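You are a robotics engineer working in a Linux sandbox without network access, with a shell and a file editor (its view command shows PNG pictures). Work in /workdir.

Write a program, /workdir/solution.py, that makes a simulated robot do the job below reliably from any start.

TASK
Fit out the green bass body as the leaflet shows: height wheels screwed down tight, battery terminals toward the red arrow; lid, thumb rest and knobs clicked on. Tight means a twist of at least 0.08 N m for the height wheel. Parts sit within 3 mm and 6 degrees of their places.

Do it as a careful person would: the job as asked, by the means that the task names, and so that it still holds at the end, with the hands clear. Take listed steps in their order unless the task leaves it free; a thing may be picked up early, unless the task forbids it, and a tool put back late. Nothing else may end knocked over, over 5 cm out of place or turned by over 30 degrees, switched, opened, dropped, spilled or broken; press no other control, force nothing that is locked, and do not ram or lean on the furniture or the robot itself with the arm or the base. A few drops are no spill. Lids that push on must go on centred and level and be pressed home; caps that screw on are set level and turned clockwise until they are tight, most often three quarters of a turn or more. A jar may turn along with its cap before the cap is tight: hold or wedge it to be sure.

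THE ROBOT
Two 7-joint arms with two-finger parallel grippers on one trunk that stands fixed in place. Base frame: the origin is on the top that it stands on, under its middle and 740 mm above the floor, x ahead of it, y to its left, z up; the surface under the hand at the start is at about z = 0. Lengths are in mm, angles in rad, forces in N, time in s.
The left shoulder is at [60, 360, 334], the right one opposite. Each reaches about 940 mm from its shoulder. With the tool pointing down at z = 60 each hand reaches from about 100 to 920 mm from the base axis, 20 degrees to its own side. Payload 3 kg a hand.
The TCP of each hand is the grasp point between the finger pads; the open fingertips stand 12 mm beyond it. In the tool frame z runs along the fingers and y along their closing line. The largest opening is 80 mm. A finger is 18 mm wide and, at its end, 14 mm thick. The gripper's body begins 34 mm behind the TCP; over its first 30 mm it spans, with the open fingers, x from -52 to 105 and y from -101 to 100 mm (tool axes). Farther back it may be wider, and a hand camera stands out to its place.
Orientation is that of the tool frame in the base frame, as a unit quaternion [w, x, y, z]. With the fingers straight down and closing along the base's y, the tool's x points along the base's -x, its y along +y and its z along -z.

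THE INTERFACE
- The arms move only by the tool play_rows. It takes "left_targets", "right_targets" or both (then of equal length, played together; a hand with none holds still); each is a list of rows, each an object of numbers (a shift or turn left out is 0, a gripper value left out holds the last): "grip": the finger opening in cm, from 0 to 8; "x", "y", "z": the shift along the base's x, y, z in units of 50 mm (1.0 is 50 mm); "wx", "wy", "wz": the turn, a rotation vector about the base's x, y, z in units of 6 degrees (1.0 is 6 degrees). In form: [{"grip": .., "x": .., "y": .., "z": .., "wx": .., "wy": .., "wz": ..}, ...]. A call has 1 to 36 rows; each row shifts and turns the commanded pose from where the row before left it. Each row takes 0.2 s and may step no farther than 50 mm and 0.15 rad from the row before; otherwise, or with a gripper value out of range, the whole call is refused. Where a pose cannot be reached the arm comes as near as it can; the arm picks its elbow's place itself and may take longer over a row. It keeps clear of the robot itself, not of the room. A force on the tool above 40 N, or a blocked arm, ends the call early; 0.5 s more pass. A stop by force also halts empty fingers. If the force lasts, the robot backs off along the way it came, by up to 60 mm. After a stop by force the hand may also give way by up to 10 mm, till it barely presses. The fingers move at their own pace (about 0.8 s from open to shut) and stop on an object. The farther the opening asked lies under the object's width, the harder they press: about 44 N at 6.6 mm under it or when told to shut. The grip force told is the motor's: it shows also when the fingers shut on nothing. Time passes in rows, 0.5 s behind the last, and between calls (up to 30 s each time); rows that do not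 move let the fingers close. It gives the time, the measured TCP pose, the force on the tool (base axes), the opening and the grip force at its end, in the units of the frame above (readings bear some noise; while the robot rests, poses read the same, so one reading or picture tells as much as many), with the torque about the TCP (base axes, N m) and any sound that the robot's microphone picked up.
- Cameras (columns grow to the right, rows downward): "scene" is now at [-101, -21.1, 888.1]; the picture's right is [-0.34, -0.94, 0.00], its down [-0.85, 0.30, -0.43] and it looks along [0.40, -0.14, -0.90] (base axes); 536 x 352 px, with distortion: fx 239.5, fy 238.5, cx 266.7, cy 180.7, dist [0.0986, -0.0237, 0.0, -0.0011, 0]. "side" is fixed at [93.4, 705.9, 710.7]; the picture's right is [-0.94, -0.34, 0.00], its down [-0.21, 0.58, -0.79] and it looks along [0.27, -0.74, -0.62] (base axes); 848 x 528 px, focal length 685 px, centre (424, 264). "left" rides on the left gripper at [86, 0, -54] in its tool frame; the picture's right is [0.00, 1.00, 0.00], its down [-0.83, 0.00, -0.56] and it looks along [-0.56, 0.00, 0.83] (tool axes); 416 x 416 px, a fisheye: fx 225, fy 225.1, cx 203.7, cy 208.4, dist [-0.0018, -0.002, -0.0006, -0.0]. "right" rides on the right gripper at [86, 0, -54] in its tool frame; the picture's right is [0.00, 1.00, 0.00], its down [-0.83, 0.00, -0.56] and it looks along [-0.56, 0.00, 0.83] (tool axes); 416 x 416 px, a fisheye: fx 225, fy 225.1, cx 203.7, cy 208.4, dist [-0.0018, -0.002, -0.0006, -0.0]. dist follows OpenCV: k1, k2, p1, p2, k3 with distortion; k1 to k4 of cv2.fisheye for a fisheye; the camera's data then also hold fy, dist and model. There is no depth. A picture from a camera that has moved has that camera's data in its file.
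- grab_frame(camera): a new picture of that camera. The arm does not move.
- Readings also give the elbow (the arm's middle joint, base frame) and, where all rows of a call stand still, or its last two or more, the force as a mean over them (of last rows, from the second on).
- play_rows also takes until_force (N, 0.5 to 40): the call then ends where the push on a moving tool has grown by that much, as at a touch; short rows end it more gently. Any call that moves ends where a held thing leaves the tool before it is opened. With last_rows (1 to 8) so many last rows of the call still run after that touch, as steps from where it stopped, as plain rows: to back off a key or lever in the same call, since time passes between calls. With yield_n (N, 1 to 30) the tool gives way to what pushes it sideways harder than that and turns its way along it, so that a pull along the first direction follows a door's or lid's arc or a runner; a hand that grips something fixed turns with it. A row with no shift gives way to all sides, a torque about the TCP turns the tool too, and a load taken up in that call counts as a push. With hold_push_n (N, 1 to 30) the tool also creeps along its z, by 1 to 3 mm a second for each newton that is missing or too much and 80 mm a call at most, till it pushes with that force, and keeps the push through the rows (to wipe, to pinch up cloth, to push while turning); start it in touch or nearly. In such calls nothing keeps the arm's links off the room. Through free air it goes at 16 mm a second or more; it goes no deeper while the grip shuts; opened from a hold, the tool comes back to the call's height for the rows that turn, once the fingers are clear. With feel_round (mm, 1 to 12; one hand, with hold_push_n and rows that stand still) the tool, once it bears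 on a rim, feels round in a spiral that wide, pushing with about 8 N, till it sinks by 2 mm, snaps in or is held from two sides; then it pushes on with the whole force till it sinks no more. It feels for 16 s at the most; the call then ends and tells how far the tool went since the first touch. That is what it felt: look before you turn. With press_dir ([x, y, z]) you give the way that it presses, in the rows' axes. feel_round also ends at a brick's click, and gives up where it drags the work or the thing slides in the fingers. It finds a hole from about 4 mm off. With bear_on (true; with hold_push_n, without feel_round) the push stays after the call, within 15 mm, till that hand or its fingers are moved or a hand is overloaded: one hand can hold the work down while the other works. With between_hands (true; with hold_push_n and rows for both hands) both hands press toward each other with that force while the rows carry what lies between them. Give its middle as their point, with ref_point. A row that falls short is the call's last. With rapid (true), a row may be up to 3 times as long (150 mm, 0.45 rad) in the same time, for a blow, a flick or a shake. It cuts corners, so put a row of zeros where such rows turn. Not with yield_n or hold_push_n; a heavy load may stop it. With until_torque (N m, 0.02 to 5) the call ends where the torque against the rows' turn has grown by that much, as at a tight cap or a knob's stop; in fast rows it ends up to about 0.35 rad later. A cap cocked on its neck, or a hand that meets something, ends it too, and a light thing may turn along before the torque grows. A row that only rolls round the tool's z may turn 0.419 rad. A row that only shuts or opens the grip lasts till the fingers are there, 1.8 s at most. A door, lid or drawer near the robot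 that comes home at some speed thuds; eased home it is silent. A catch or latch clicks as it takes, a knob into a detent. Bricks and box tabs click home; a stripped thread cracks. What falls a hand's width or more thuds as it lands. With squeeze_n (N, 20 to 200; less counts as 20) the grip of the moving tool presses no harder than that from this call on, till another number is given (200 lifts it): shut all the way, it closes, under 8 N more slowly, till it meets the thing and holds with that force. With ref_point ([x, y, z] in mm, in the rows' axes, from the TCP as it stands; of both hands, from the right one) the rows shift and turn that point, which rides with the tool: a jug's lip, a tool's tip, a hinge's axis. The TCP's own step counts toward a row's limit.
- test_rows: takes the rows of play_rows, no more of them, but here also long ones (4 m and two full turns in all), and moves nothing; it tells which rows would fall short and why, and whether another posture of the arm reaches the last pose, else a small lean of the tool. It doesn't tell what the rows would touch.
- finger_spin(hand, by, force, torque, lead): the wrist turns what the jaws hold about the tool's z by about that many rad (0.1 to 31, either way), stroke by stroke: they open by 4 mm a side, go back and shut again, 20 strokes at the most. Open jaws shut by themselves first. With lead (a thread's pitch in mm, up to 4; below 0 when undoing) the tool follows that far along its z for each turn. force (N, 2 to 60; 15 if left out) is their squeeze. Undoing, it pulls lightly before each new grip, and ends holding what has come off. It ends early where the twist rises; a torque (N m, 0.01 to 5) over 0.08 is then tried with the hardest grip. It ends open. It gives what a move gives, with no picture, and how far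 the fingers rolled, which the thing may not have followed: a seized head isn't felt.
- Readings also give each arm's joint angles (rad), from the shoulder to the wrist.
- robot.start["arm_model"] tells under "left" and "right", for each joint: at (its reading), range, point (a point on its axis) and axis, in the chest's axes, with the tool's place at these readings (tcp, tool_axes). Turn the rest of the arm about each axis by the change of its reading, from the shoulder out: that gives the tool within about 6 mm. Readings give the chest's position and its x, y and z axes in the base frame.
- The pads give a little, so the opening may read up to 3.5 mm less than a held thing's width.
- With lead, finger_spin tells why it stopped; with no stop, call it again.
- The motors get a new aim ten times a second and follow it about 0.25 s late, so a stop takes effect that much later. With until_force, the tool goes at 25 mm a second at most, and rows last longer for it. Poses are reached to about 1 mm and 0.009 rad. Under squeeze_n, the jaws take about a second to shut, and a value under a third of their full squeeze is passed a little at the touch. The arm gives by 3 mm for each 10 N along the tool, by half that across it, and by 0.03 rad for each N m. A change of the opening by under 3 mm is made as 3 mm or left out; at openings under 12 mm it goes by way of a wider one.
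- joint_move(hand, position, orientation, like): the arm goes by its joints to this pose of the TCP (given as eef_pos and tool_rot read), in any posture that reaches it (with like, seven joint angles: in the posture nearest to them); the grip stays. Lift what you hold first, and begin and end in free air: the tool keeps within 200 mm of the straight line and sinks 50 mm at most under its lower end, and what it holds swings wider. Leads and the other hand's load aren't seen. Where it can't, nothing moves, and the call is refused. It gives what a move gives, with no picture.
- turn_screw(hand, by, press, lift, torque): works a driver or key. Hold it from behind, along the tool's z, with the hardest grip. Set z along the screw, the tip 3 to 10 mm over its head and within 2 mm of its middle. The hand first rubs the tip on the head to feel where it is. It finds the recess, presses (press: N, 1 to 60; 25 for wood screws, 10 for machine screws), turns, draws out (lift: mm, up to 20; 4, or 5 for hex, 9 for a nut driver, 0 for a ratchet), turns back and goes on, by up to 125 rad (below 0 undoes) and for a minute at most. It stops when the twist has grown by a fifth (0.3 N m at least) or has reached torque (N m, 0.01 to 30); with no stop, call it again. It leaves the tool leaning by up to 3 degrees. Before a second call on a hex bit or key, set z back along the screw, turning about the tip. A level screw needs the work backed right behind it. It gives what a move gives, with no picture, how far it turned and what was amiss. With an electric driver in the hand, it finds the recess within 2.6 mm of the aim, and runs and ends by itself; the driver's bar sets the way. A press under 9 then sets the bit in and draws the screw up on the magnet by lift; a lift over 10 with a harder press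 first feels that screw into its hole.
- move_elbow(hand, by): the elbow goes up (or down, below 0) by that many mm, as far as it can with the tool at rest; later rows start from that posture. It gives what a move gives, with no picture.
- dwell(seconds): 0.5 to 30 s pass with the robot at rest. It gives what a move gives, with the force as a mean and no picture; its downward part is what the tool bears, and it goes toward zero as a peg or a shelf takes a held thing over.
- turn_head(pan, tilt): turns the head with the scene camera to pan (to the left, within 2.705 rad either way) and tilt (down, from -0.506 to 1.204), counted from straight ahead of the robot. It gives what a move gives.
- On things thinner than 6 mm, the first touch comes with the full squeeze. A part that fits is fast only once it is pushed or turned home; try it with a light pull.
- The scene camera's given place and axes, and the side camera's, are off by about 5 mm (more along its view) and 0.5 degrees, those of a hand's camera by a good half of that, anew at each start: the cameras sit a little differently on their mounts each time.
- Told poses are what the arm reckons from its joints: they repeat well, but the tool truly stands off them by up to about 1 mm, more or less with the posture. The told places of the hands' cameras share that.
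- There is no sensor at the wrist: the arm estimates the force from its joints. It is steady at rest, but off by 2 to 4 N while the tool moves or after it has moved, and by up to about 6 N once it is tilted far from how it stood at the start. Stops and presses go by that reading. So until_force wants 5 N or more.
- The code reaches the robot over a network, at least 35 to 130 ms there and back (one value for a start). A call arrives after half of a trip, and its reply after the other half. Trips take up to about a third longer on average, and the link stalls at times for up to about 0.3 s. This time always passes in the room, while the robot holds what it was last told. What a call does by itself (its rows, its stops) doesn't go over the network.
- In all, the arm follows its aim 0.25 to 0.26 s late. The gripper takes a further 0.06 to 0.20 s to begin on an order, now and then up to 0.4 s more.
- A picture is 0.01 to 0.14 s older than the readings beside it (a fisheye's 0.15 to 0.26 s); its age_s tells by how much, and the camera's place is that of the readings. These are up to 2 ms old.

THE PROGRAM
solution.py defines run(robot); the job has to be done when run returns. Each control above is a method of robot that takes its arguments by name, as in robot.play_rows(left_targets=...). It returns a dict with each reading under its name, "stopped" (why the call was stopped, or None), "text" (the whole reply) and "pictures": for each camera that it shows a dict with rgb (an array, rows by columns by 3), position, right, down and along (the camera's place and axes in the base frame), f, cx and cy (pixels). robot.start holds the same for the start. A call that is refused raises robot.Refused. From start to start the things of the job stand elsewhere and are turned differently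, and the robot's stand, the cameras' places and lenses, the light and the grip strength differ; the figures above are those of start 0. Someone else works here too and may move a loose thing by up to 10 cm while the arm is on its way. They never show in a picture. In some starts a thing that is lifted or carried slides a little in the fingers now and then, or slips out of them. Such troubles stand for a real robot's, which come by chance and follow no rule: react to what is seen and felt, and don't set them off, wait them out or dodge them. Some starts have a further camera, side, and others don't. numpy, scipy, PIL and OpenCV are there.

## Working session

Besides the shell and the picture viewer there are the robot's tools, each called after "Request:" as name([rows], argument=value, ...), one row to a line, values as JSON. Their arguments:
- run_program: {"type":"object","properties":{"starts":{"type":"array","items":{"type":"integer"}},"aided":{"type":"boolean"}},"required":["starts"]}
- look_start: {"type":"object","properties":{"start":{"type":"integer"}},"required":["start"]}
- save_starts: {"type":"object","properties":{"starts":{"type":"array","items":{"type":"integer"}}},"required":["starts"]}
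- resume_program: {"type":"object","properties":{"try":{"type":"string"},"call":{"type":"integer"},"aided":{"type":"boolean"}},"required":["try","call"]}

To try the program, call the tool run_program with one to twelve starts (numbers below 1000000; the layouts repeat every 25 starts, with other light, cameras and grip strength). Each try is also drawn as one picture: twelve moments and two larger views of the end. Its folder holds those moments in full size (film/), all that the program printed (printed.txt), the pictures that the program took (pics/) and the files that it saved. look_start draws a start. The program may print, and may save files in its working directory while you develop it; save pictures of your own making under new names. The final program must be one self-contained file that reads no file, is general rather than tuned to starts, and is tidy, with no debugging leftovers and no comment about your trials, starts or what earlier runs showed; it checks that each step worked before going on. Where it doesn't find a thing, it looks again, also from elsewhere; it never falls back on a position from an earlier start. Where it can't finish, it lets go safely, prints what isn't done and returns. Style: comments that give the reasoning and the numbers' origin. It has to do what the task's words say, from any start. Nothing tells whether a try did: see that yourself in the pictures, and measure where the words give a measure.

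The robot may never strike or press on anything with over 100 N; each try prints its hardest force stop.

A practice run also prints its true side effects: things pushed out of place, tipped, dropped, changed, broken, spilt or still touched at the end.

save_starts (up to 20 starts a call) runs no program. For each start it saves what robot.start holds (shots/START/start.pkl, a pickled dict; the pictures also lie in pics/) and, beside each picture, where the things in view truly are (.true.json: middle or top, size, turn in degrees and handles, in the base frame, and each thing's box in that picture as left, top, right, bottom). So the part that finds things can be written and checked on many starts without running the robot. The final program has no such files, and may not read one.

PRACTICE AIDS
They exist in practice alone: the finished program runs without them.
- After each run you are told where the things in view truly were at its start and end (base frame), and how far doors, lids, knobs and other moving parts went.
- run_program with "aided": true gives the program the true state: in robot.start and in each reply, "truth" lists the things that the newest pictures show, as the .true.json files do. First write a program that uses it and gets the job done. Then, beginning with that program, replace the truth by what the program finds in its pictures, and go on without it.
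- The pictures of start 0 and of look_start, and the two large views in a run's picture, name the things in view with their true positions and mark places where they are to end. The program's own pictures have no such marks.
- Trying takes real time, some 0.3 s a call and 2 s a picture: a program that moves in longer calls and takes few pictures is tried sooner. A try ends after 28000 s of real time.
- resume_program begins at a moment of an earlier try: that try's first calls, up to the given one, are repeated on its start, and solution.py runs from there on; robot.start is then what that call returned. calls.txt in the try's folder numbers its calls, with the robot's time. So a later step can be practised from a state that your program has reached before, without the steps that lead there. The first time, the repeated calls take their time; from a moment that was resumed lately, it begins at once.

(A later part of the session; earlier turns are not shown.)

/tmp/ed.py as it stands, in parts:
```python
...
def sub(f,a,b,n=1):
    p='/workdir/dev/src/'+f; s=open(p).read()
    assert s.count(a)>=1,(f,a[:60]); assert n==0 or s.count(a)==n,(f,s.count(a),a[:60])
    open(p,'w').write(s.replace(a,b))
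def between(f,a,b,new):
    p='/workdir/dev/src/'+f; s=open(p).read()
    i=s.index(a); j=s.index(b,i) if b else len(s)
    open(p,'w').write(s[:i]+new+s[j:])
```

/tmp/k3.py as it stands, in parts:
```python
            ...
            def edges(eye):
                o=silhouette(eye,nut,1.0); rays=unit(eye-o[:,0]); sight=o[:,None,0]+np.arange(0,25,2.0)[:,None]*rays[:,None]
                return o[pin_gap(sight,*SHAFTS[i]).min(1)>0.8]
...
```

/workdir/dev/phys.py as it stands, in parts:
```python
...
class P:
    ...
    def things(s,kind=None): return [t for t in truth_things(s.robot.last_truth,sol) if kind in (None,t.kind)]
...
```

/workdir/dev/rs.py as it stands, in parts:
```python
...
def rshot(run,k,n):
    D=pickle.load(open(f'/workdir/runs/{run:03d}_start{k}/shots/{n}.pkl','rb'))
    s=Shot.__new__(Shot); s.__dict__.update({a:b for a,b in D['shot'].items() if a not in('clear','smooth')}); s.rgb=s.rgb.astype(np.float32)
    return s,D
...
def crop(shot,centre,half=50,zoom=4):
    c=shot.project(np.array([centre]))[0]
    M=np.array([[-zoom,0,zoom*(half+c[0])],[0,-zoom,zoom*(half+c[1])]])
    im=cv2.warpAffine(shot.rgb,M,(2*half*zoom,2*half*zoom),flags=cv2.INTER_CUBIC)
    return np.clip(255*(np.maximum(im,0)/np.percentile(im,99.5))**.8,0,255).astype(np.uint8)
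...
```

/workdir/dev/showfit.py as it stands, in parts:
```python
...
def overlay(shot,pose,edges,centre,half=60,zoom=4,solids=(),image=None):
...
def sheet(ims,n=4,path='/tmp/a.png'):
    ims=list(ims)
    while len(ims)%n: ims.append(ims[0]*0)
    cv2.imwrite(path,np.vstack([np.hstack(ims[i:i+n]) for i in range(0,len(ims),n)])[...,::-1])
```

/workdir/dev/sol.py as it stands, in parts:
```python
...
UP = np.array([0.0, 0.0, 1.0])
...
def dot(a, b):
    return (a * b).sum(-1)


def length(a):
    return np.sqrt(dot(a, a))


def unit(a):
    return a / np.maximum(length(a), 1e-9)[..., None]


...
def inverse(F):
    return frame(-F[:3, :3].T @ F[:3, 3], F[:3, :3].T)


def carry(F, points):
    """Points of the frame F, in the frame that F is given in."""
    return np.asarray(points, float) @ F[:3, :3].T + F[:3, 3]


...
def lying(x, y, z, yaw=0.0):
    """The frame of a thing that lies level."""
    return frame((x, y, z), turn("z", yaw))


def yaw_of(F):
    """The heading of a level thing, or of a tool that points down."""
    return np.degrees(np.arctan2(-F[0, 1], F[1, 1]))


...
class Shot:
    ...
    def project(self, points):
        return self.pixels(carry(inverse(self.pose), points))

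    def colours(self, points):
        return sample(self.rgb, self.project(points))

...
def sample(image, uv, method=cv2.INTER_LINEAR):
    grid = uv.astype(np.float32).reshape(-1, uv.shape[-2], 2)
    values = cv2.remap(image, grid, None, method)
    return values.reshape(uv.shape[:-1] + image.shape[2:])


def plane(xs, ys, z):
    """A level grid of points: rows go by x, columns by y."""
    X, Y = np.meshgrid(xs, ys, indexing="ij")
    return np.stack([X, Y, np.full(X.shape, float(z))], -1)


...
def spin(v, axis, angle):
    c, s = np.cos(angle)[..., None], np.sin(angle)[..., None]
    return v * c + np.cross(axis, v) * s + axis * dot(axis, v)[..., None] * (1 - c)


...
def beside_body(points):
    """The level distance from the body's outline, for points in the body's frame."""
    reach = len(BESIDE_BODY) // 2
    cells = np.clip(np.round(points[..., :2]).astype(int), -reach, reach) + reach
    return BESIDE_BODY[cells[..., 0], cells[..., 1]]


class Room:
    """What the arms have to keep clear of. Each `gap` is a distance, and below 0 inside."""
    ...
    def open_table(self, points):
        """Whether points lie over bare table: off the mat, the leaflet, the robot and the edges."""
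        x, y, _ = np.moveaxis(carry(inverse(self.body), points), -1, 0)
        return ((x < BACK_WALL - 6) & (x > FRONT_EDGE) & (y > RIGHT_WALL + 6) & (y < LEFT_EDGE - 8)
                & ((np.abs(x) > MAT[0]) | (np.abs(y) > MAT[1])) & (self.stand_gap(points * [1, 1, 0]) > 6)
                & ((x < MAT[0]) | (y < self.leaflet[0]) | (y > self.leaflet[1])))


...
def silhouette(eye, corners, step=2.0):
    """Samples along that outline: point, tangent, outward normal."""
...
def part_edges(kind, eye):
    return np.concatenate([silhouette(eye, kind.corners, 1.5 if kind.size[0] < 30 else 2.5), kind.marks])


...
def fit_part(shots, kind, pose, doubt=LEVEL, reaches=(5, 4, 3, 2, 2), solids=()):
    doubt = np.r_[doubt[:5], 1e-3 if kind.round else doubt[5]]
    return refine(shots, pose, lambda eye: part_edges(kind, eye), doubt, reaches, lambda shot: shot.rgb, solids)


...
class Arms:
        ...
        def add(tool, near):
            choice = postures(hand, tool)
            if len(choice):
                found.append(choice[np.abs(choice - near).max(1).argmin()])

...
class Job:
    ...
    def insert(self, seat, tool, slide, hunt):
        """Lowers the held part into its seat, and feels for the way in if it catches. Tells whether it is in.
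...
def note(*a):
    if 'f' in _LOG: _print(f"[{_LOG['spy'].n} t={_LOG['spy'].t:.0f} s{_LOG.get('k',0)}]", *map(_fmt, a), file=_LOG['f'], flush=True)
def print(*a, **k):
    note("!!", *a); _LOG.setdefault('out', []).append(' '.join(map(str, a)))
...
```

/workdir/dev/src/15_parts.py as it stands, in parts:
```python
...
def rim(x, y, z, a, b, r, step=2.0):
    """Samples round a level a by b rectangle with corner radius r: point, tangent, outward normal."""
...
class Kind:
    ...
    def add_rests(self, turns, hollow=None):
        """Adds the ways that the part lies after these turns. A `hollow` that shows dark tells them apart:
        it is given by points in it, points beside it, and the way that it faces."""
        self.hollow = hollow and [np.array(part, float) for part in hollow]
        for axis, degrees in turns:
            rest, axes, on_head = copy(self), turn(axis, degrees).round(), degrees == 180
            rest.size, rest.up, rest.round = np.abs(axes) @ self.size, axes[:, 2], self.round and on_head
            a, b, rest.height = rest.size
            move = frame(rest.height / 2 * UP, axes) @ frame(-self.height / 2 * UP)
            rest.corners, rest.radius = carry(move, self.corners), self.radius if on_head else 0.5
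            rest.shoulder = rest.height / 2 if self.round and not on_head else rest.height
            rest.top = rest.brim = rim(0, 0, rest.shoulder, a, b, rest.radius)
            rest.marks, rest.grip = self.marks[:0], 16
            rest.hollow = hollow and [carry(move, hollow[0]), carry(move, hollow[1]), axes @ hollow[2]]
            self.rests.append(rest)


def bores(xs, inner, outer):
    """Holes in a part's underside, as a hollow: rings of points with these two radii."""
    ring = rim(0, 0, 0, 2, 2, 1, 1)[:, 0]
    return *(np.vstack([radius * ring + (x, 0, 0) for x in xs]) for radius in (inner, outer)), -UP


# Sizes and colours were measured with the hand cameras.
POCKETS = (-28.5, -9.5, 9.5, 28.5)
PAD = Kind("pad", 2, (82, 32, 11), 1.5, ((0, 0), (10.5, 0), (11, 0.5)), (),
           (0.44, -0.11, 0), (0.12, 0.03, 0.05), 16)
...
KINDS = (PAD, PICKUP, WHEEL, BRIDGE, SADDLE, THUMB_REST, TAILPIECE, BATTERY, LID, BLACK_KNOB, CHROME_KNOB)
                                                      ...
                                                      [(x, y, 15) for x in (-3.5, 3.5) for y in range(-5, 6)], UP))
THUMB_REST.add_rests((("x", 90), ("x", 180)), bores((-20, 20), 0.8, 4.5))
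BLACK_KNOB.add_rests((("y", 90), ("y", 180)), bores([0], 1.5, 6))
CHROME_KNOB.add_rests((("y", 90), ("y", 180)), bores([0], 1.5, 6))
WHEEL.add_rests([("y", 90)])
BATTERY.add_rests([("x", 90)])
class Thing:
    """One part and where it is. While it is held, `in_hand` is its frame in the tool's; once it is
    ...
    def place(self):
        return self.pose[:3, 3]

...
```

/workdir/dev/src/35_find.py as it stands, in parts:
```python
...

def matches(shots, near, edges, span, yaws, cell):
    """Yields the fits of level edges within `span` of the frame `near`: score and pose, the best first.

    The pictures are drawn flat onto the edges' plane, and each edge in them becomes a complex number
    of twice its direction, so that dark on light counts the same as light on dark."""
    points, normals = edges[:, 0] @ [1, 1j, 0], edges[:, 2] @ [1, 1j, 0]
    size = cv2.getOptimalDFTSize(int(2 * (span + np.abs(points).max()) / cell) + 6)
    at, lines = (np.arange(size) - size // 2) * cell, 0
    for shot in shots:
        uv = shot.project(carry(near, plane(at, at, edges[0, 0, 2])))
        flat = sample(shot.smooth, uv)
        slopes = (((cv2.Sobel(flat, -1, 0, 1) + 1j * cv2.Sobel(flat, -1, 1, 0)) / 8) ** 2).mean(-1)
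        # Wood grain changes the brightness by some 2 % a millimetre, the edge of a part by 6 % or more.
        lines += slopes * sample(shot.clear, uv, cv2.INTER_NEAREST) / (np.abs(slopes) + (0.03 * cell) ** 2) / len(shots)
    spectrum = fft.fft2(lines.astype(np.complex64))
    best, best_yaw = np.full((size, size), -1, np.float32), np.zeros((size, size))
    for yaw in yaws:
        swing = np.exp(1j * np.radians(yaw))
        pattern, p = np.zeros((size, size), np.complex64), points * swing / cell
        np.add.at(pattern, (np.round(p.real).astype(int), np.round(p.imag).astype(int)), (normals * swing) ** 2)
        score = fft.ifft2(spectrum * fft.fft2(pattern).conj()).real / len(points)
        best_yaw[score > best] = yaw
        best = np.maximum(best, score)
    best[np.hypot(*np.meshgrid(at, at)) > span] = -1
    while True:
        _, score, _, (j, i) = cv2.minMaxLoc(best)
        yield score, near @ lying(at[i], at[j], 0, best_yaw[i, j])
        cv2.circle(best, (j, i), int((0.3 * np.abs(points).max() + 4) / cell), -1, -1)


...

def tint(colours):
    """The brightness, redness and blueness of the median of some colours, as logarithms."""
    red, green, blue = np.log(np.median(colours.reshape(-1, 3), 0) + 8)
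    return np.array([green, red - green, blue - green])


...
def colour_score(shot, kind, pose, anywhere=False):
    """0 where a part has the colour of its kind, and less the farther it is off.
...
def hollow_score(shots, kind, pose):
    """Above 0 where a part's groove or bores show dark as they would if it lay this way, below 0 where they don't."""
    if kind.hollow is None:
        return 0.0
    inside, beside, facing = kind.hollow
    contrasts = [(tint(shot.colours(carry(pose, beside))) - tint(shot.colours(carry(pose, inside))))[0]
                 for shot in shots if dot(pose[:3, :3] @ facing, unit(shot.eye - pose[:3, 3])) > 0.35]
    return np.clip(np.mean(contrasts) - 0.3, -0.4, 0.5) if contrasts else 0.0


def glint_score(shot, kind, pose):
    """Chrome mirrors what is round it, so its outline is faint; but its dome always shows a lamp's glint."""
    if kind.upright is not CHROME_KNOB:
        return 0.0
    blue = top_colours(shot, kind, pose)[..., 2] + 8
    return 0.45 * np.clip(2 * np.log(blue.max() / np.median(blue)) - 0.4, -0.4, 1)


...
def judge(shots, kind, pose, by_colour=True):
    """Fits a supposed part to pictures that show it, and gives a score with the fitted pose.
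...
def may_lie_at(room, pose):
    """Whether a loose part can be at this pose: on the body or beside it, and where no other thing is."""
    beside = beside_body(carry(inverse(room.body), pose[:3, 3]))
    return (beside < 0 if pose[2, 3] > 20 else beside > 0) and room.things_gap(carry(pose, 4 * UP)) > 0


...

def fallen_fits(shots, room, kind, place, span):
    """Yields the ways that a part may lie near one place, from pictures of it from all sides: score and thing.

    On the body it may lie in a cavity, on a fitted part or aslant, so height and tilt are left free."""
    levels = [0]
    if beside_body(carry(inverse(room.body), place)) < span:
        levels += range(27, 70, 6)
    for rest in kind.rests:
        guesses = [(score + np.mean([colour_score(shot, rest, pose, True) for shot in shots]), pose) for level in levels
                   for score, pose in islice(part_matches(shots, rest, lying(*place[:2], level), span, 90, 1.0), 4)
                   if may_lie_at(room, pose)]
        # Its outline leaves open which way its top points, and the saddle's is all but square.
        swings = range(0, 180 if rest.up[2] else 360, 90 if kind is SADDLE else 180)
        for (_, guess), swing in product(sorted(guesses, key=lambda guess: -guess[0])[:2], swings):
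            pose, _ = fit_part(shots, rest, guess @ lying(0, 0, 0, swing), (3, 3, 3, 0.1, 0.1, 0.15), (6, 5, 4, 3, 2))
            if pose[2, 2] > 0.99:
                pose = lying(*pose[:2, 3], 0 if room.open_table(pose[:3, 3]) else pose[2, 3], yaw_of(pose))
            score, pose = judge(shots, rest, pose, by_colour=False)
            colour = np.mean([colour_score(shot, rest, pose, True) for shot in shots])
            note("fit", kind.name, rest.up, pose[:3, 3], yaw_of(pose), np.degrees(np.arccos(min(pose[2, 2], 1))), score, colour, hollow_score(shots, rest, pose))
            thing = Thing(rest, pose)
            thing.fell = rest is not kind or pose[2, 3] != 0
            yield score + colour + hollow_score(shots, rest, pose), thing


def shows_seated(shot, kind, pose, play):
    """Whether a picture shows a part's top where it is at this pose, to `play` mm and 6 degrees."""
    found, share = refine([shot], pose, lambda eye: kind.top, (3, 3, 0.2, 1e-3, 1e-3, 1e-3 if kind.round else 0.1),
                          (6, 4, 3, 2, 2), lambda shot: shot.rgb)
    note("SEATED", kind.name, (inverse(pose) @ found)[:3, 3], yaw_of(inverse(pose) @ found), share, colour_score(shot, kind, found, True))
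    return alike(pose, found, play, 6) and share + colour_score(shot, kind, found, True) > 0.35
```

View /tmp/a.png

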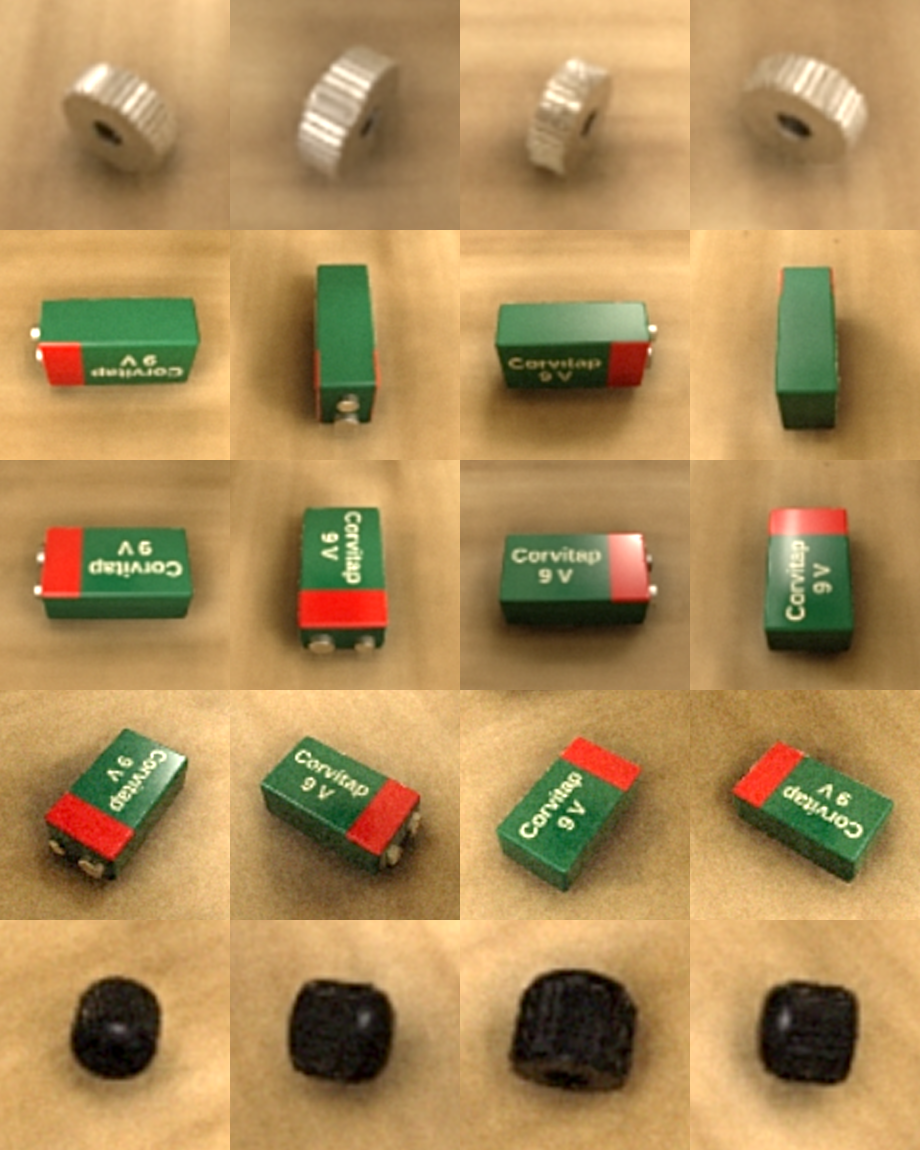

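```bash
cd /workdir/dev; cat > /tmp/e5.py <<'EOF'
import sys; sys.path.insert(0,'/tmp')
from ed import *
between('35_find.py','def matches(','def tint(','''def matches(shots, near, edges, span, yaws, cell, outline=None):
    """Yields the fits of level edges within `span` of the frame `near`: score and pose, the best first.
    With the corners of a solid for `outline`, its outline in each picture counts too.

    A picture is drawn flat onto the edges' plane, and each edge in it becomes a complex number
    of twice its direction, so that dark on light counts the same as light on dark."""
    level, radius, ahead = edges[0, 0, 2], length(edges[:, 0, :2]).max(), np.array([1, 1j, 0])
    size = cv2.getOptimalDFTSize(int(2 * (span + radius + (0 if outline is None else 15)) / cell) + 6)
    at, spectra = (np.arange(size) - size // 2) * cell, []
    for shot in shots:
        uv = shot.project(carry(near, plane(at, at, level)))
        flat = sample(shot.smooth, uv)
        lines = (((cv2.Sobel(flat, -1, 0, 1) + 1j * cv2.Sobel(flat, -1, 1, 0)) / 8) ** 2).mean(-1)
        # Wood grain changes the brightness by some 2 % a millimetre, the edge of a part by 6 % or more.
        lines *= sample(shot.clear, uv, cv2.INTER_NEAREST) / (np.abs(lines) + (0.03 * cell) ** 2)
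        spectra.append(fft.fft2(lines.astype(np.complex64)))
    best, best_yaw = np.full((size, size), -1, np.float32), np.zeros((size, size))
    for yaw in yaws:
        swing, total = np.exp(1j * np.radians(yaw)), 0
        for shot, spectrum in zip(shots, spectra):
            points, tangents = edges[:, 0], edges[:, 1]
            if outline is not None:
                eye = carry(inverse(near @ lying(0, 0, 0, yaw)), shot.eye)
                points, tangents, _ = np.moveaxis(np.concatenate([edges, silhouette(eye, outline)]), 1, 0)
                rays = (points - eye) / (points - eye)[:, 2:]
                points, tangents = points + rays * (level - points[:, 2:]), unit(tangents - rays * tangents[:, 2:])
            pattern, p = np.zeros((size, size), np.complex64), points @ ahead * swing / cell
            np.add.at(pattern, (np.round(p.real).astype(int), np.round(p.imag).astype(int)), -(tangents @ ahead * swing) ** 2)
            total = total + spectrum * fft.fft2(pattern).conj() / (len(points) * len(shots))
        score = fft.ifft2(total).real
        best_yaw[score > best] = yaw
        best = np.maximum(best, score)
    best[np.hypot(*np.meshgrid(at, at)) > span] = -1
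    while True:
        _, score, _, (j, i) = cv2.minMaxLoc(best)
        yield score, near @ lying(at[i], at[j], 0, best_yaw[i, j])
        cv2.circle(best, (j, i), int((0.3 * radius + 4) / cell), -1, -1)


def part_matches(shots, kind, near, span, swing, cell, whole=False):
    # From one heading to the next, the part's ends move by a cell and a half.
    steps = 0 if kind.round else int(np.ceil(np.radians(swing) * kind.size[:2].max() / (3 * cell)))
    yaws = np.arange(-steps, steps + 1) * swing / max(steps, 1)
    return matches(shots, near, kind.top, span, yaws, cell, kind.corners if whole else None)


''')
between('35_find.py','def fallen_fits','def shows_seated','''def fallen_fits(shots, room, kind, place, span):
    """Yields the ways that a part may lie near one place, from pictures of it from all sides: score and thing."""
    def colour(rest, pose):
        return np.mean([colour_score(shot, rest, pose, True) for shot in shots])

    # On the body it may lie in a cavity, or on a fitted part.
    levels = [0, *range(27, 70, 6)] if beside_body(carry(inverse(room.body), place)) < span else [0]
    for rest in kind.rests:
        guesses = [(score + colour(rest, pose), pose) for level in levels
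                   for score, pose in islice(part_matches(shots, rest, lying(*place[:2], level), span, 90,
                                                          1 + rest.size[0] / 200, whole=True), 4) if may_lie_at(room, pose)]
        # The outline leaves open which way its top points, and that of a small part is all but square.
        swings = range(0, 180 if rest.up[2] else 360, 180 if rest.round or rest.size[0] > 30 else 90)
        for (_, guess), swing, aslant in product(sorted(guesses, key=lambda guess: -guess[0])[:2], swings, (False, True)):
            tilt, on_table = 0.1 if aslant else 1e-3, not aslant and room.open_table(guess[:3, 3])
            pose, _ = fit_part(shots, rest, guess @ lying(0, 0, 0, swing), (3, 3, 1e-3 if on_table else 3, tilt, tilt, 0.15))
            score, pose = judge(shots, rest, pose, by_colour=False)
            thing = Thing(rest, pose)
            thing.fell = rest is not kind or not on_table
            note("fit", kind.name, rest.up, pose[:3, 3], yaw_of(pose), np.degrees(np.arccos(min(pose[2, 2], 1))), score, colour(rest, pose), hollow_score(shots, rest, pose))
            # A tilt lets any model fit a little better, so it has to be earned.
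            yield score + colour(rest, pose) + hollow_score(shots, rest, pose) - 0.15 * aslant, thing


''')
sub('15_parts.py','''            rest.top = rest.brim = rim(0, 0, rest.shoulder, a, b, rest.radius)
''','''            rest.top = rest.brim = rim(0, 0, rest.shoulder, a, b, rest.radius)
            if self.round and not on_head:
                rest.top = rest.brim[np.abs(rest.brim[:, 1, 0]) > 0.9]
''') if 0 else None
EOF
python /tmp/e5.py; ./build.sh; cat > /tmp/i1.py <<'EOF'
"""replay inspections: RUN starts..."""
import sys,time; sys.path.insert(0,'/workdir/dev')
from rs import *
def room_of(D):
    r=Room(); r.body=D['body']; r.leaflet=D['leaflet']
    for t in D['things']:
        th=Thing(KIND2[t[0]].rests[t[3]],t[1]); th.seat=t[2]; r.things.append(th)
    return r
KIND2={k.name:k for k in KINDS}
def load(run,k,i):
    I=pickle.load(open(f'/workdir/runs/{run:03d}_start{k}/inspections.pkl','rb'))[i]
    S=[rshot(run,k,n) for n in I['shots']]
    return I,[s for s,_ in S],room_of(S[-1][1]) if S else None
if __name__=='__main__':
  run=int(sys.argv[1])
  for k in map(int,sys.argv[2:]):
    for i in range(len(pickle.load(open(f'/workdir/runs/{run:03d}_start{k}/inspections.pkl','rb')))):
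        I,shots,room=load(run,k,i)
        if not shots: continue
        t0=time.time(); kind=KIND2[I['kind']]
        F=sorted(fallen_fits(shots,room,kind,I['place'],I['span']),key=lambda f:-f[0])
        if not F: print(k,i,'none'); continue
        sc,th=F[0]; up=th.pose[:3,:3]@th.kind.up
        sec=next((s for s,t in F if (t.pose[:3,:3]@t.kind.up)@up<0.8),0)
        T=I['true']; c=carry(th.pose,th.kind.height/2*UP)
        tr=f"tilt {T['tilt']} d {length(T['centre']-c):.1f}" if T and length(T['centre']-c)<150 and T['name'][-4:]==kind.name[-4:] else ''
        print(k,i,kind.name[:7],len(shots),f"{sc:.2f} 2nd {sec:.2f}",th.kind.up.astype(int),f"yaw {yaw_of(th.pose):.0f} z {th.place[2]:.1f} tilt {np.degrees(np.arccos(min(1,th.pose[2,2]))):.0f} |",tr,f"{time.time()-t0:.0f}s")
EOF
python /tmp/i1.py 22 100 104 > /tmp/o1 & python /tmp/i1.py 22 101 107 > /tmp/o2; wait; cat /tmp/o1 /tmp/o2
```

```text
100 0 saddle 3 1.71 2nd 1.15 [ 0 -1  0] yaw 143 z 0.0 tilt 0 | tilt 90 d 0.8 2s
100 1 saddle 4 1.11 2nd 0.86 [ 0  0 -1] yaw 84 z -0.0 tilt 0 | tilt 180 d 1.6 2s
100 2 saddle 3 1.68 2nd 1.12 [ 0 -1  0] yaw 145 z -0.0 tilt 0 | tilt 90 d 0.8 2s
100 3 saddle 3 1.87 2nd 1.18 [0 0 1] yaw 25 z 0.0 tilt 0 | tilt 0 d 0.7 2s
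100 4 black k 3 1.23 2nd 0.94 [1 0 0] yaw 90 z 0.0 tilt 0 |  1s
100 5 black k 4 1.39 2nd 1.18 [ 0  0 -1] yaw -0 z 0.0 tilt 0 |  1s
100 6 black k 3 1.10 2nd 1.04 [1 0 0] yaw 127 z -0.0 tilt 0 |  1s
100 7 black k 3 1.10 2nd 1.00 [1 0 0] yaw 128 z -0.0 tilt 0 |  1s
100 8 black k 4 1.41 2nd 1.15 [ 0  0 -1] yaw 0 z 0.0 tilt 0 |  1s
100 9 black k 4 1.15 2nd 0.94 [1 0 0] yaw 141 z 0.0 tilt 0 |  1s
100 10 chrome  4 1.44 2nd 1.26 [1 0 0] yaw 179 z 0.0 tilt 0 |  1s
100 11 chrome  3 1.56 2nd 1.09 [0 0 1] yaw -0 z -0.0 tilt 0 |  1s
100 12 battery 4 1.20 2nd 1.19 [ 0 -1  0] yaw -66 z 0.0 tilt 0 | tilt 90 d 3.4 1s
100 13 battery 4 1.40 2nd 0.39 [0 0 1] yaw -64 z 0.0 tilt 0 | tilt 0 d 2.5 1s
104 0 saddle 3 1.68 2nd 1.16 [1 0 0] yaw -153 z 0.0 tilt 0 | tilt 90 d 1.2 2s
104 1 saddle 3 1.79 2nd 1.15 [0 0 1] yaw 27 z 0.0 tilt 0 | tilt 0 d 0.7 2s
104 2 black k 3 1.47 2nd 1.10 [1 0 0] yaw 127 z 0.0 tilt 0 | tilt 90 d 1.0 1s
104 3 black k 3 1.46 2nd 0.97 [0 0 1] yaw -0 z -0.0 tilt 0 | tilt 0 d 0.6 1s
104 4 battery 3 1.25 2nd 1.22 [ 0 -1  0] yaw -25 z -0.0 tilt 0 | tilt 90 d 2.8 1s
104 5 height  3 0.02 2nd 0.01 [1 0 0] yaw 86 z -0.0 tilt 0 | tilt 90 d 3.0 1s
104 6 height  1 0.66 2nd 0.65 [1 0 0] yaw -127 z 0.2 tilt 7 |  0s
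101 0 saddle 4 1.71 2nd 1.20 [1 0 0] yaw -37 z -0.0 tilt 0 | tilt 90 d 1.0 2s
101 1 saddle 4 1.26 2nd 0.93 [ 0  0 -1] yaw -39 z 0.0 tilt 0 | tilt 180 d 0.8 2s
101 2 saddle 3 1.53 2nd 1.21 [ 0 -1  0] yaw -136 z 0.0 tilt 0 | tilt 90 d 0.8 2s
101 3 saddle 3 1.91 2nd 1.25 [0 0 1] yaw 48 z 0.0 tilt 0 | tilt 0 d 1.4 2s
101 4 chrome  3 1.31 2nd 1.29 [1 0 0] yaw -2 z -0.0 tilt 0 |  1s
101 5 chrome  3 1.83 2nd 1.25 [ 0  0 -1] yaw -0 z 0.0 tilt 0 |  1s
101 6 chrome  3 1.20 2nd 1.14 [1 0 0] yaw -2 z 0.0 tilt 0 |  1s
101 7 chrome  3 1.69 2nd 0.87 [0 0 1] yaw -0 z -0.9 tilt 7 |  1s
101 8 thumb r 4 1.59 2nd 1.31 [ 0 -1  0] yaw 76 z -0.0 tilt 0 | tilt 90 d 1.6 1s
101 9 thumb r 4 1.95 2nd 1.47 [ 0  0 -1] yaw 75 z -0.0 tilt 0 | tilt 180 d 1.5 1s
101 10 thumb r 4 1.96 2nd 1.49 [ 0 -1  0] yaw 135 z -0.0 tilt 0 | tilt 90 d 1.3 1s
101 11 thumb r 4 1.67 2nd 1.33 [0 0 1] yaw -45 z -0.0 tilt 0 | tilt 0 d 0.9 1s
101 12 height  4 0.11 2nd 0.10 [1 0 0] yaw -95 z -0.0 tilt 0 | tilt 90 d 2.9 1s
101 13 height  4 0.16 2nd 0.13 [1 0 0] yaw 61 z -0.0 tilt 0 | tilt 90 d 1.5 1s
101 14 height  3 -0.46 2nd -0.52 [1 0 0] yaw 81 z 45.7 tilt 0 |  1s
101 15 height  3 0.54 2nd 0.50 [1 0 0] yaw 1 z -1.9 tilt 16 |  1s
101 16 height  3 0.49 2nd 0.48 [1 0 0] yaw -2 z -2.1 tilt 9 |  1s
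101 17 height  3 0.15 2nd 0.14 [1 0 0] yaw -178 z 68.9 tilt 0 |  1s
101 18 height  3 0.31 2nd 0.24 [1 0 0] yaw 1 z -0.5 tilt 0 |  1s
101 19 height  3 0.43 2nd 0.41 [1 0 0] yaw -180 z -1.9 tilt 6 |  1s
101 20 height  3 0.64 2nd 0.64 [1 0 0] yaw 1 z -1.7 tilt 0 |  1s
107 0 saddle 3 1.79 2nd 1.23 [ 0 -1  0] yaw -152 z -0.0 tilt 0 | tilt 90 d 0.7 2s
107 1 saddle 3 1.25 2nd 1.04 [ 0  0 -1] yaw 27 z -0.0 tilt 0 | tilt 180 d 0.5 2s
107 2 saddle 3 1.74 2nd 1.15 [ 0 -1  0] yaw 30 z -0.0 tilt 0 | tilt 90 d 0.3 2s
107 3 saddle 3 1.87 2nd 1.22 [0 0 1] yaw 34 z -0.0 tilt 0 | tilt 0 d 0.7 2s
107 4 black k 3 1.23 2nd 1.07 [1 0 0] yaw 180 z 0.0 tilt 0 |  1s
107 5 black k 3 1.83 2nd 1.29 [ 0  0 -1] yaw 0 z 0.0 tilt 0 |  1s
107 6 black k 3 1.35 2nd 0.89 [1 0 0] yaw 18 z 0.0 tilt 0 |  1s
107 7 black k 3 1.38 2nd 0.92 [0 0 1] yaw 0 z -0.0 tilt 0 |  1s
107 8 chrome  3 1.24 2nd 1.21 [1 0 0] yaw -83 z 0.0 tilt 0 |  1s
107 9 chrome  3 1.51 2nd 0.98 [0 0 1] yaw -0 z -1.2 tilt 6 |  1s
107 10 battery 4 1.37 2nd 1.35 [ 0 -1  0] yaw 91 z -0.0 tilt 0 | tilt 90 d 1.4 1s
107 11 battery 4 1.40 2nd 0.54 [0 0 1] yaw 90 z 0.0 tilt 0 | tilt 180 d 1.5 1s
107 12 height  4 0.42 2nd 0.41 [1 0 0] yaw -180 z 0.0 tilt 0 | tilt 90 d 0.9 1s
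107 13 height  3 -0.61 2nd -0.61 [1 0 0] yaw 39 z -0.0 tilt 0 |  1s
107 14 height  4 -0.56 2nd -0.69 [1 0 0] yaw -158 z 63.8 tilt 0 |  2s
107 15 height  4 0.81 2nd 0.80 [1 0 0] yaw -0 z -1.7 tilt 0 |  1s
```

```bash
cd /workdir/dev; cat > /tmp/i2.py <<'EOF'
import sys; sys.path.insert(0,'/tmp')
from i1 import *
ims=[]
for a in sys.argv[2:]:
    k,i=map(int,a.split(':')); I,shots,room=load(int(sys.argv[1]),k,i); kind=KIND2[I['kind']]
    F=sorted(fallen_fits(shots,room,kind,I['place'],I['span']),key=lambda f:-f[0]); seen=[]
    for s,t in F:
        up=t.pose[:3,:3]@t.kind.up
        if any(up@u>.8 for u in seen) or len(seen)>2: continue
        seen.append(up)
        con=[] if t.kind.hollow is None else [round(float((tint(sh.colours(carry(t.pose,t.kind.hollow[1])))-tint(sh.colours(carry(t.pose,t.kind.hollow[0]))))[0]),2) for sh in shots if dot(t.pose[:3,:3]@t.kind.hollow[2],unit(sh.eye-t.place))>.35]
        print(a,f"{s:.2f}",up.round(1),t.place.round(1),f"edges {judge(shots,t.kind,t.pose,False)[0]:.2f} col {np.mean([colour_score(sh,t.kind,t.pose,True) for sh in shots]):.2f} hol {hollow_score(shots,t.kind,t.pose):.2f}",con)
    t=F[0][1] if F else None; c=t.place+8*UP if t else I['place']
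    if I['true'] and length(I['true']['centre']-c)<60 and I['true']['name'][-4:]==kind.name[-4:]: c=np.array(I['true']['centre'])
    h=int(max(30,kind.size[0]*0.9))
    row=[cv2.resize(overlay(s,t.pose,part_edges(t.kind,carry(inverse(t.pose),s.eye))[::2],c,h,4) if t else crop(s,c,h,4),(220,220),interpolation=cv2.INTER_AREA) for s in shots]
    ims+=row+[row[0]*0]*(4-len(row))
sheet(ims,4)
EOF
python /tmp/i2.py 22 101:4 101:6 107:8 100:6
```

```text
101:4 1.31 [ 1. -0.  0.] [ 345.7 -579.2   -0. ] edges 1.32 col 0.00 hol 0.00 []
101:4 1.29 [0. 0. 1.] [ 344.5 -578.8    0. ] edges 1.33 col -0.05 hol 0.00 []
101:4 0.99 [-1.   0.1 -0. ] [ 346.5 -579.5   -0. ] edges 1.23 col 0.00 hol -0.23 [0.07]
101:6 1.20 [ 1. -0.  0.] [ 342.6 -587.3    0. ] edges 1.22 col 0.00 hol 0.00 []
101:6 1.14 [-0. -0.  1.] [ 342.2 -588.3    0. ] edges 1.14 col 0.00 hol 0.00 []
101:6 0.88 [-0.1  1.   0.1] [ 341.7 -585.8    0.4] edges 1.03 col 0.00 hol 0.00 []
107:8 1.24 [ 0.1 -1.  -0. ] [506.4 172.2   0. ] edges 1.26 col 0.00 hol 0.00 []
107:8 1.21 [ 0. -0.  1.] [505.8 172.5   0. ] edges 1.36 col -0.15 hol 0.00 []
107:8 1.19 [ 1.  0. -0.] [507.4 172.6  -0. ] edges 1.20 col -0.01 hol 0.00 []
100:6 1.10 [-0.6  0.8 -0. ] [459.6 190.3  -0. ] edges 1.11 col 0.00 hol 0.00 []
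100:6 1.04 [-0.  0.  1.] [461.2 188.5  -0. ] edges 1.04 col 0.00 hol 0.00 []
100:6 0.98 [ 0.6 -0.8  0. ] [461.1 188.5   0. ] edges 1.17 col 0.00 hol -0.20 [0.1]
```

View /tmp/a.png

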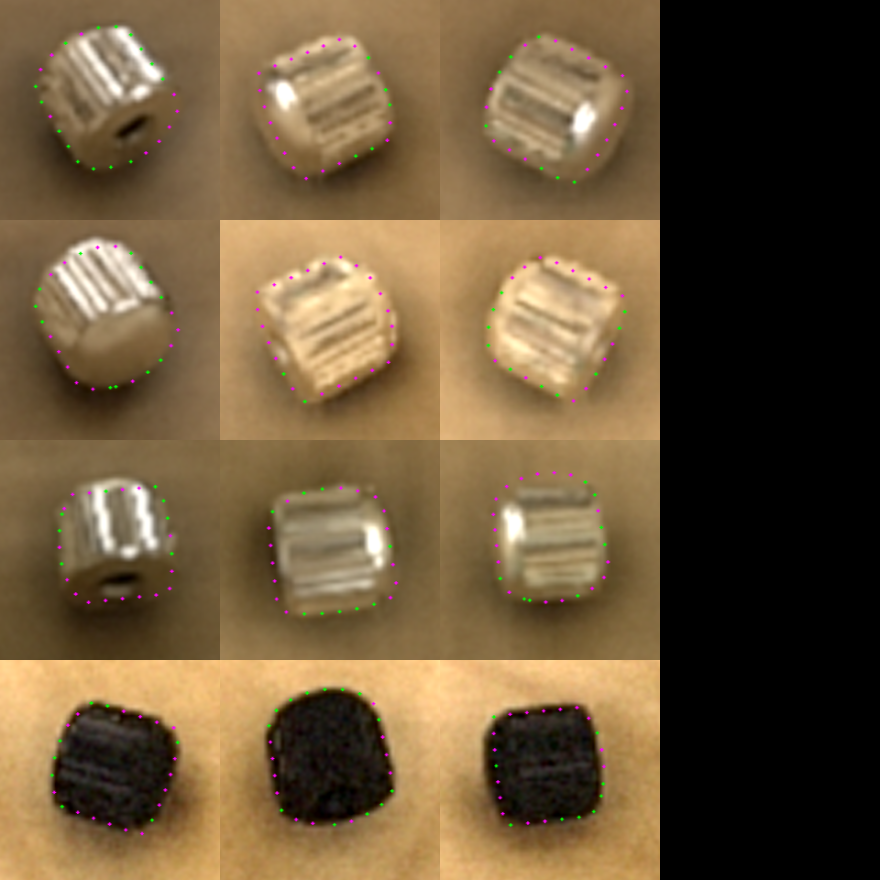

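```bash
cd /workdir/dev; cat > /tmp/e6.py <<'EOF'
import sys; sys.path.insert(0,'/tmp')
from ed import *
between('35_find.py','    contrasts = [(tint(','def glint_score','''    # Seen at a slant, only half of a bore is dark.
    contrasts = [np.median(shade(shot, pose, beside)) - np.percentile(shade(shot, pose, inside), 20)
                 for shot in shots if dot(pose[:3, :3] @ facing, unit(shot.eye - pose[:3, 3])) > 0.35]
    return np.clip(np.mean(contrasts) - 0.3, -0.4, 0.5) if contrasts else 0.0


def shade(shot, pose, points):
    return np.log(shot.colours(carry(pose, points)).mean(-1) + 8)


def knurl_score(shot, kind, pose):
    """Above 0 where the knurl of a wheel or knob runs along the axis that it has if it lies this way, else below."""
    if not kind.upright.round:
        return 0.0
    middle, radius = kind.height / 2 * UP, kind.upright.radius
    eye = carry(inverse(pose), shot.eye) - middle
    out = spin(unit(eye - kind.up * dot(eye, kind.up)), kind.up, np.linspace(-0.8, 0.8, 21)[:, None])
    along = np.linspace(-0.25, 0.2, int(kind.upright.height * 0.6))[:, None] * kind.upright.height * kind.up
    shades = shade(shot, pose, middle + radius * out + along)
    across, lengthwise = (np.mean(np.diff(shades, axis=axis) ** 2) for axis in (0, 1))
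    return 0.4 * (across - lengthwise) / (across + lengthwise + 0.002)


''')
sub('35_find.py','''            yield score + colour(rest, pose) + hollow_score(shots, rest, pose) - 0.15 * aslant, thing''','''            score += hollow_score(shots, rest, pose) + np.mean([knurl_score(shot, rest, pose) for shot in shots])
            yield score + colour(rest, pose) - 0.15 * aslant, thing''')
between('15_parts.py','def bores(','\n\n# Sizes and','''def bores(xs, inner, outer):
    """Holes in a part's underside, as a hollow: discs of points with the one radius, rings with the other."""
    ring = rim(0, 0, 0, 2, 2, 1, 1)[:, 0]
    return *(np.vstack([radius * ring + (x, 0, 0) for x in xs for radius in radii]) for radii in ((inner / 2, inner), [outer])), -UP
''')
sub('15_parts.py','bores((-20, 20), 0.8, 4.5)','bores((-20, 20), 1.2, 4.5)')
sub('15_parts.py','bores([0], 1.5, 6)','bores([0], 2.2, 6)',2)
sub('15_parts.py','WHEEL.add_rests([("y", 90)])','WHEEL.add_rests([("y", 90)], bores([0], 2.2, 7))')
sub('15_parts.py','rest.marks, rest.grip = self.marks[:0], 16','rest.marks, rest.grip, rest.spread = self.marks[:0], 16, 1.4 * self.spread')
EOF
python /tmp/e6.py; ./build.sh; python /tmp/i1.py 22 100 104 > /tmp/o1 & python /tmp/i1.py 22 101 107 > /tmp/o2; wait; cat /tmp/o1 /tmp/o2 | grep -v battery | sed 's/ z [-0-9.]* tilt 0//; s/ [0-9]s$//'
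```

```text
100 0 saddle 3 1.72 2nd 1.15 [ 0 -1  0] yaw 143 | tilt 90 d 0.8
100 1 saddle 4 1.15 2nd 0.94 [ 0  0 -1] yaw 84 | tilt 180 d 1.6
100 2 saddle 3 1.69 2nd 1.13 [ 0 -1  0] yaw 145 | tilt 90 d 0.8
100 3 saddle 3 1.87 2nd 1.19 [0 0 1] yaw 25 | tilt 0 d 0.7
100 4 black k 3 1.41 2nd 1.06 [1 0 0] yaw 90 | 
100 5 black k 4 1.59 2nd 1.39 [ 0  0 -1] yaw -0 | 
100 6 black k 3 1.23 2nd 1.22 [1 0 0] yaw -51 | 
100 7 black k 3 1.24 2nd 1.23 [1 0 0] yaw 128 | 
100 8 black k 4 1.67 2nd 1.37 [ 0  0 -1] yaw 0 | 
100 9 black k 4 1.24 2nd 0.97 [1 0 0] yaw 141 | 
100 10 chrome  4 2.24 2nd 1.20 [1 0 0] yaw 179 | 
100 11 chrome  3 1.56 2nd 1.11 [0 0 1] yaw -0 z -1.4 tilt 7 | 
104 0 saddle 3 1.74 2nd 1.20 [1 0 0] yaw -153 | tilt 90 d 1.2
104 1 saddle 3 1.79 2nd 1.18 [0 0 1] yaw 27 | tilt 0 d 0.7
104 2 black k 3 1.74 2nd 1.21 [1 0 0] yaw 127 | tilt 90 d 1.0
104 3 black k 3 1.59 2nd 1.07 [0 0 1] yaw -0 | tilt 0 d 0.6
104 5 height  3 1.09 2nd 0.47 [1 0 0] yaw 1 | tilt 90 d 1.3
104 6 height  1 0.58 2nd 0.51 [1 0 0] yaw -127 z 0.2 tilt 7 | 
101 0 saddle 4 1.67 2nd 1.21 [1 0 0] yaw -37 | tilt 90 d 1.0
101 1 saddle 4 1.26 2nd 0.97 [ 0  0 -1] yaw -39 | tilt 180 d 0.8
101 2 saddle 3 1.61 2nd 1.21 [ 0 -1  0] yaw -136 | tilt 90 d 0.8
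101 3 saddle 3 1.91 2nd 1.25 [0 0 1] yaw 48 | tilt 0 d 1.4
101 4 chrome  3 1.59 2nd 1.24 [1 0 0] yaw -2 | 
101 5 chrome  3 2.00 2nd 1.20 [ 0  0 -1] yaw -0 | 
101 6 chrome  3 1.46 2nd 1.06 [1 0 0] yaw -2 | 
101 7 chrome  3 1.64 2nd 0.91 [0 0 1] yaw -0 z -0.9 tilt 7 | 
101 8 thumb r 4 1.68 2nd 1.31 [ 0 -1  0] yaw 76 | tilt 90 d 1.6
101 9 thumb r 4 1.98 2nd 1.47 [ 0  0 -1] yaw 75 | tilt 180 d 1.5
101 10 thumb r 4 1.99 2nd 1.49 [ 0 -1  0] yaw 135 | tilt 90 d 1.3
101 11 thumb r 4 1.67 2nd 1.45 [0 0 1] yaw -45 | tilt 0 d 0.9
101 12 height  4 0.38 2nd 0.11 [1 0 0] yaw -13 | tilt 90 d 5.1
101 13 height  4 1.20 2nd 0.95 [1 0 0] yaw 61 | tilt 90 d 1.5
101 14 height  3 -0.20 2nd -0.22 [1 0 0] yaw 81 | 
101 15 height  3 0.52 2nd 0.31 [0 0 1] yaw -0 | 
101 16 height  3 0.34 2nd 0.23 [1 0 0] yaw 178 z -2.5 tilt 9 | 
101 17 height  3 0.30 2nd 0.17 [1 0 0] yaw -90 | 
101 18 height  3 0.29 2nd 0.02 [1 0 0] yaw -179 | 
101 19 height  3 0.46 2nd 0.40 [1 0 0] yaw -180 z -1.9 tilt 6 | 
101 20 height  3 0.52 2nd 0.26 [1 0 0] yaw -180 z -2.5 tilt 6 | 
107 0 saddle 3 1.79 2nd 1.23 [ 0 -1  0] yaw -152 | tilt 90 d 0.7
107 1 saddle 3 1.25 2nd 1.04 [ 0  0 -1] yaw 27 | tilt 180 d 0.5
107 2 saddle 3 1.74 2nd 1.15 [ 0 -1  0] yaw 30 | tilt 90 d 0.3
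107 3 saddle 3 1.87 2nd 1.22 [0 0 1] yaw 34 | tilt 0 d 0.7
107 4 black k 3 1.35 2nd 1.20 [1 0 0] yaw 180 | 
107 5 black k 3 1.89 2nd 1.44 [ 0  0 -1] yaw 0 | 
107 6 black k 3 1.57 2nd 1.01 [1 0 0] yaw 18 | 
107 7 black k 3 1.53 2nd 0.96 [0 0 1] yaw 0 | 
107 8 chrome  3 2.04 2nd 1.50 [1 0 0] yaw -172 | 
107 9 chrome  3 1.39 2nd 1.04 [0 0 1] yaw -0 z -1.2 tilt 6 | 
107 12 height  4 1.18 2nd 0.52 [1 0 0] yaw -1 | tilt 90 d 0.8
107 13 height  3 -0.28 2nd -0.29 [1 0 0] yaw 84 z -1.4 tilt 6 | 
107 14 height  4 -0.37 2nd -0.59 [1 0 0] yaw 22 | 
107 15 height  4 0.60 2nd 0.58 [1 0 0] yaw 177 | 
```

```bash
cd /workdir/dev; sed -i 's|round(float((tint(sh.colours(carry(t.pose,t.kind.hollow\[1\])))-tint(sh.colours(carry(t.pose,t.kind.hollow\[0\]))))\[0\]),2)|round(float(np.median(shade(sh,t.pose,t.kind.hollow[1]))-np.percentile(shade(sh,t.pose,t.kind.hollow[0]),20)),2)|' /tmp/i2.py; sed -i 's|part_edges(t.kind,carry(inverse(t.pose),s.eye))\[::2\]|np.concatenate([part_edges(t.kind,carry(inverse(t.pose),s.eye))[::2]]+([] if t.kind.hollow is None or dot(t.pose[:3,:3]@t.kind.hollow[2],unit(s.eye-t.place))<.35 else [np.stack([t.kind.hollow[0]]+[t.kind.hollow[0]*0+(.6,.8,0)]*2,1)[::2]]))|' /tmp/i2.py; python /tmp/i2.py 22 101:4 107:8 107:9 101:5; grep -E "plan chrome" /workdir/runs/022_start10[17]/notes.txt | cut -c1-150
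```

```text
101:4 1.59 [ 1. -0.  0.] [ 345.7 -579.2   -0. ] edges 1.32 col 0.00 hol 0.00 []
101:4 1.24 [-1.   0.1 -0. ] [ 346.5 -579.5   -0. ] edges 1.23 col 0.00 hol -0.17 [0.13]
101:4 1.20 [0. 0. 1.] [ 344.5 -578.8    0. ] edges 1.33 col -0.05 hol 0.00 []
107:8 2.04 [-1.  -0.1 -0. ] [505.8 172.3  -0. ] edges 1.31 col 0.00 hol 0.42 [0.72]
107:8 1.50 [ 1.  0. -0.] [507.4 172.6  -0. ] edges 1.20 col 0.00 hol 0.00 []
107:8 1.17 [ 0.1 -1.  -0. ] [506.4 172.2   0. ] edges 1.26 col 0.00 hol 0.00 []
107:9 1.39 [-0.   0.1  1. ] [507.  171.6  -1.2] edges 1.66 col 0.00 hol 0.00 []
107:9 1.04 [-0.  1.  0.] [506.8 172.4  -0. ] edges 1.05 col 0.00 hol -0.12 [0.18]
107:9 0.94 [ 0.1 -1.  -0. ] [506.6 173.    0. ] edges 1.09 col 0.00 hol -0.26 [0.04]
101:5 2.00 [ 0.  0. -1.] [ 341.3 -585.1    0. ] edges 1.63 col -0.18 hol 0.50 [2.34, 1.69, 1.64]
101:5 1.20 [0. 0. 1.] [ 341.3 -585.1    3.2] edges 1.71 col -0.30 hol 0.00 []
101:5 0.77 [-0.  1. -0.] [ 343.2 -589.8    0. ] edges 0.80 col -0.05 hol 0.07 [0.37]
/workdir/runs/022_start101/notes.txt:[228 t=356 s42] plan chrome knob [ 360. -576.] right tip cost 0.5 yaw 0 lean -45 open 33
/workdir/runs/022_start101/notes.txt:[257 t=399 s46] plan chrome knob [ 348. -580.] right tip cost 0.3 yaw -3 lean -36 open 33
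/workdir/runs/022_start101/notes.txt:[286 t=442 s50] plan chrome knob [ 341. -585.] right tip cost 0.4 yaw 0 lean -45 open 33
/workdir/runs/022_start101/notes.txt:[316 t=485 s54] plan chrome knob [ 343. -588.] right tip cost 0.4 yaw -3 lean -45 open 33
/workdir/runs/022_start107/notes.txt:[330 t=526 s55] plan chrome knob [ 408. -613.] right tip cost 1.3 yaw 180 lean 29 open 33
/workdir/runs/022_start107/notes.txt:[362 t=579 s59] plan chrome knob [507. 173.] left tip cost 1.2 yaw 2 lean 29 open 33
```

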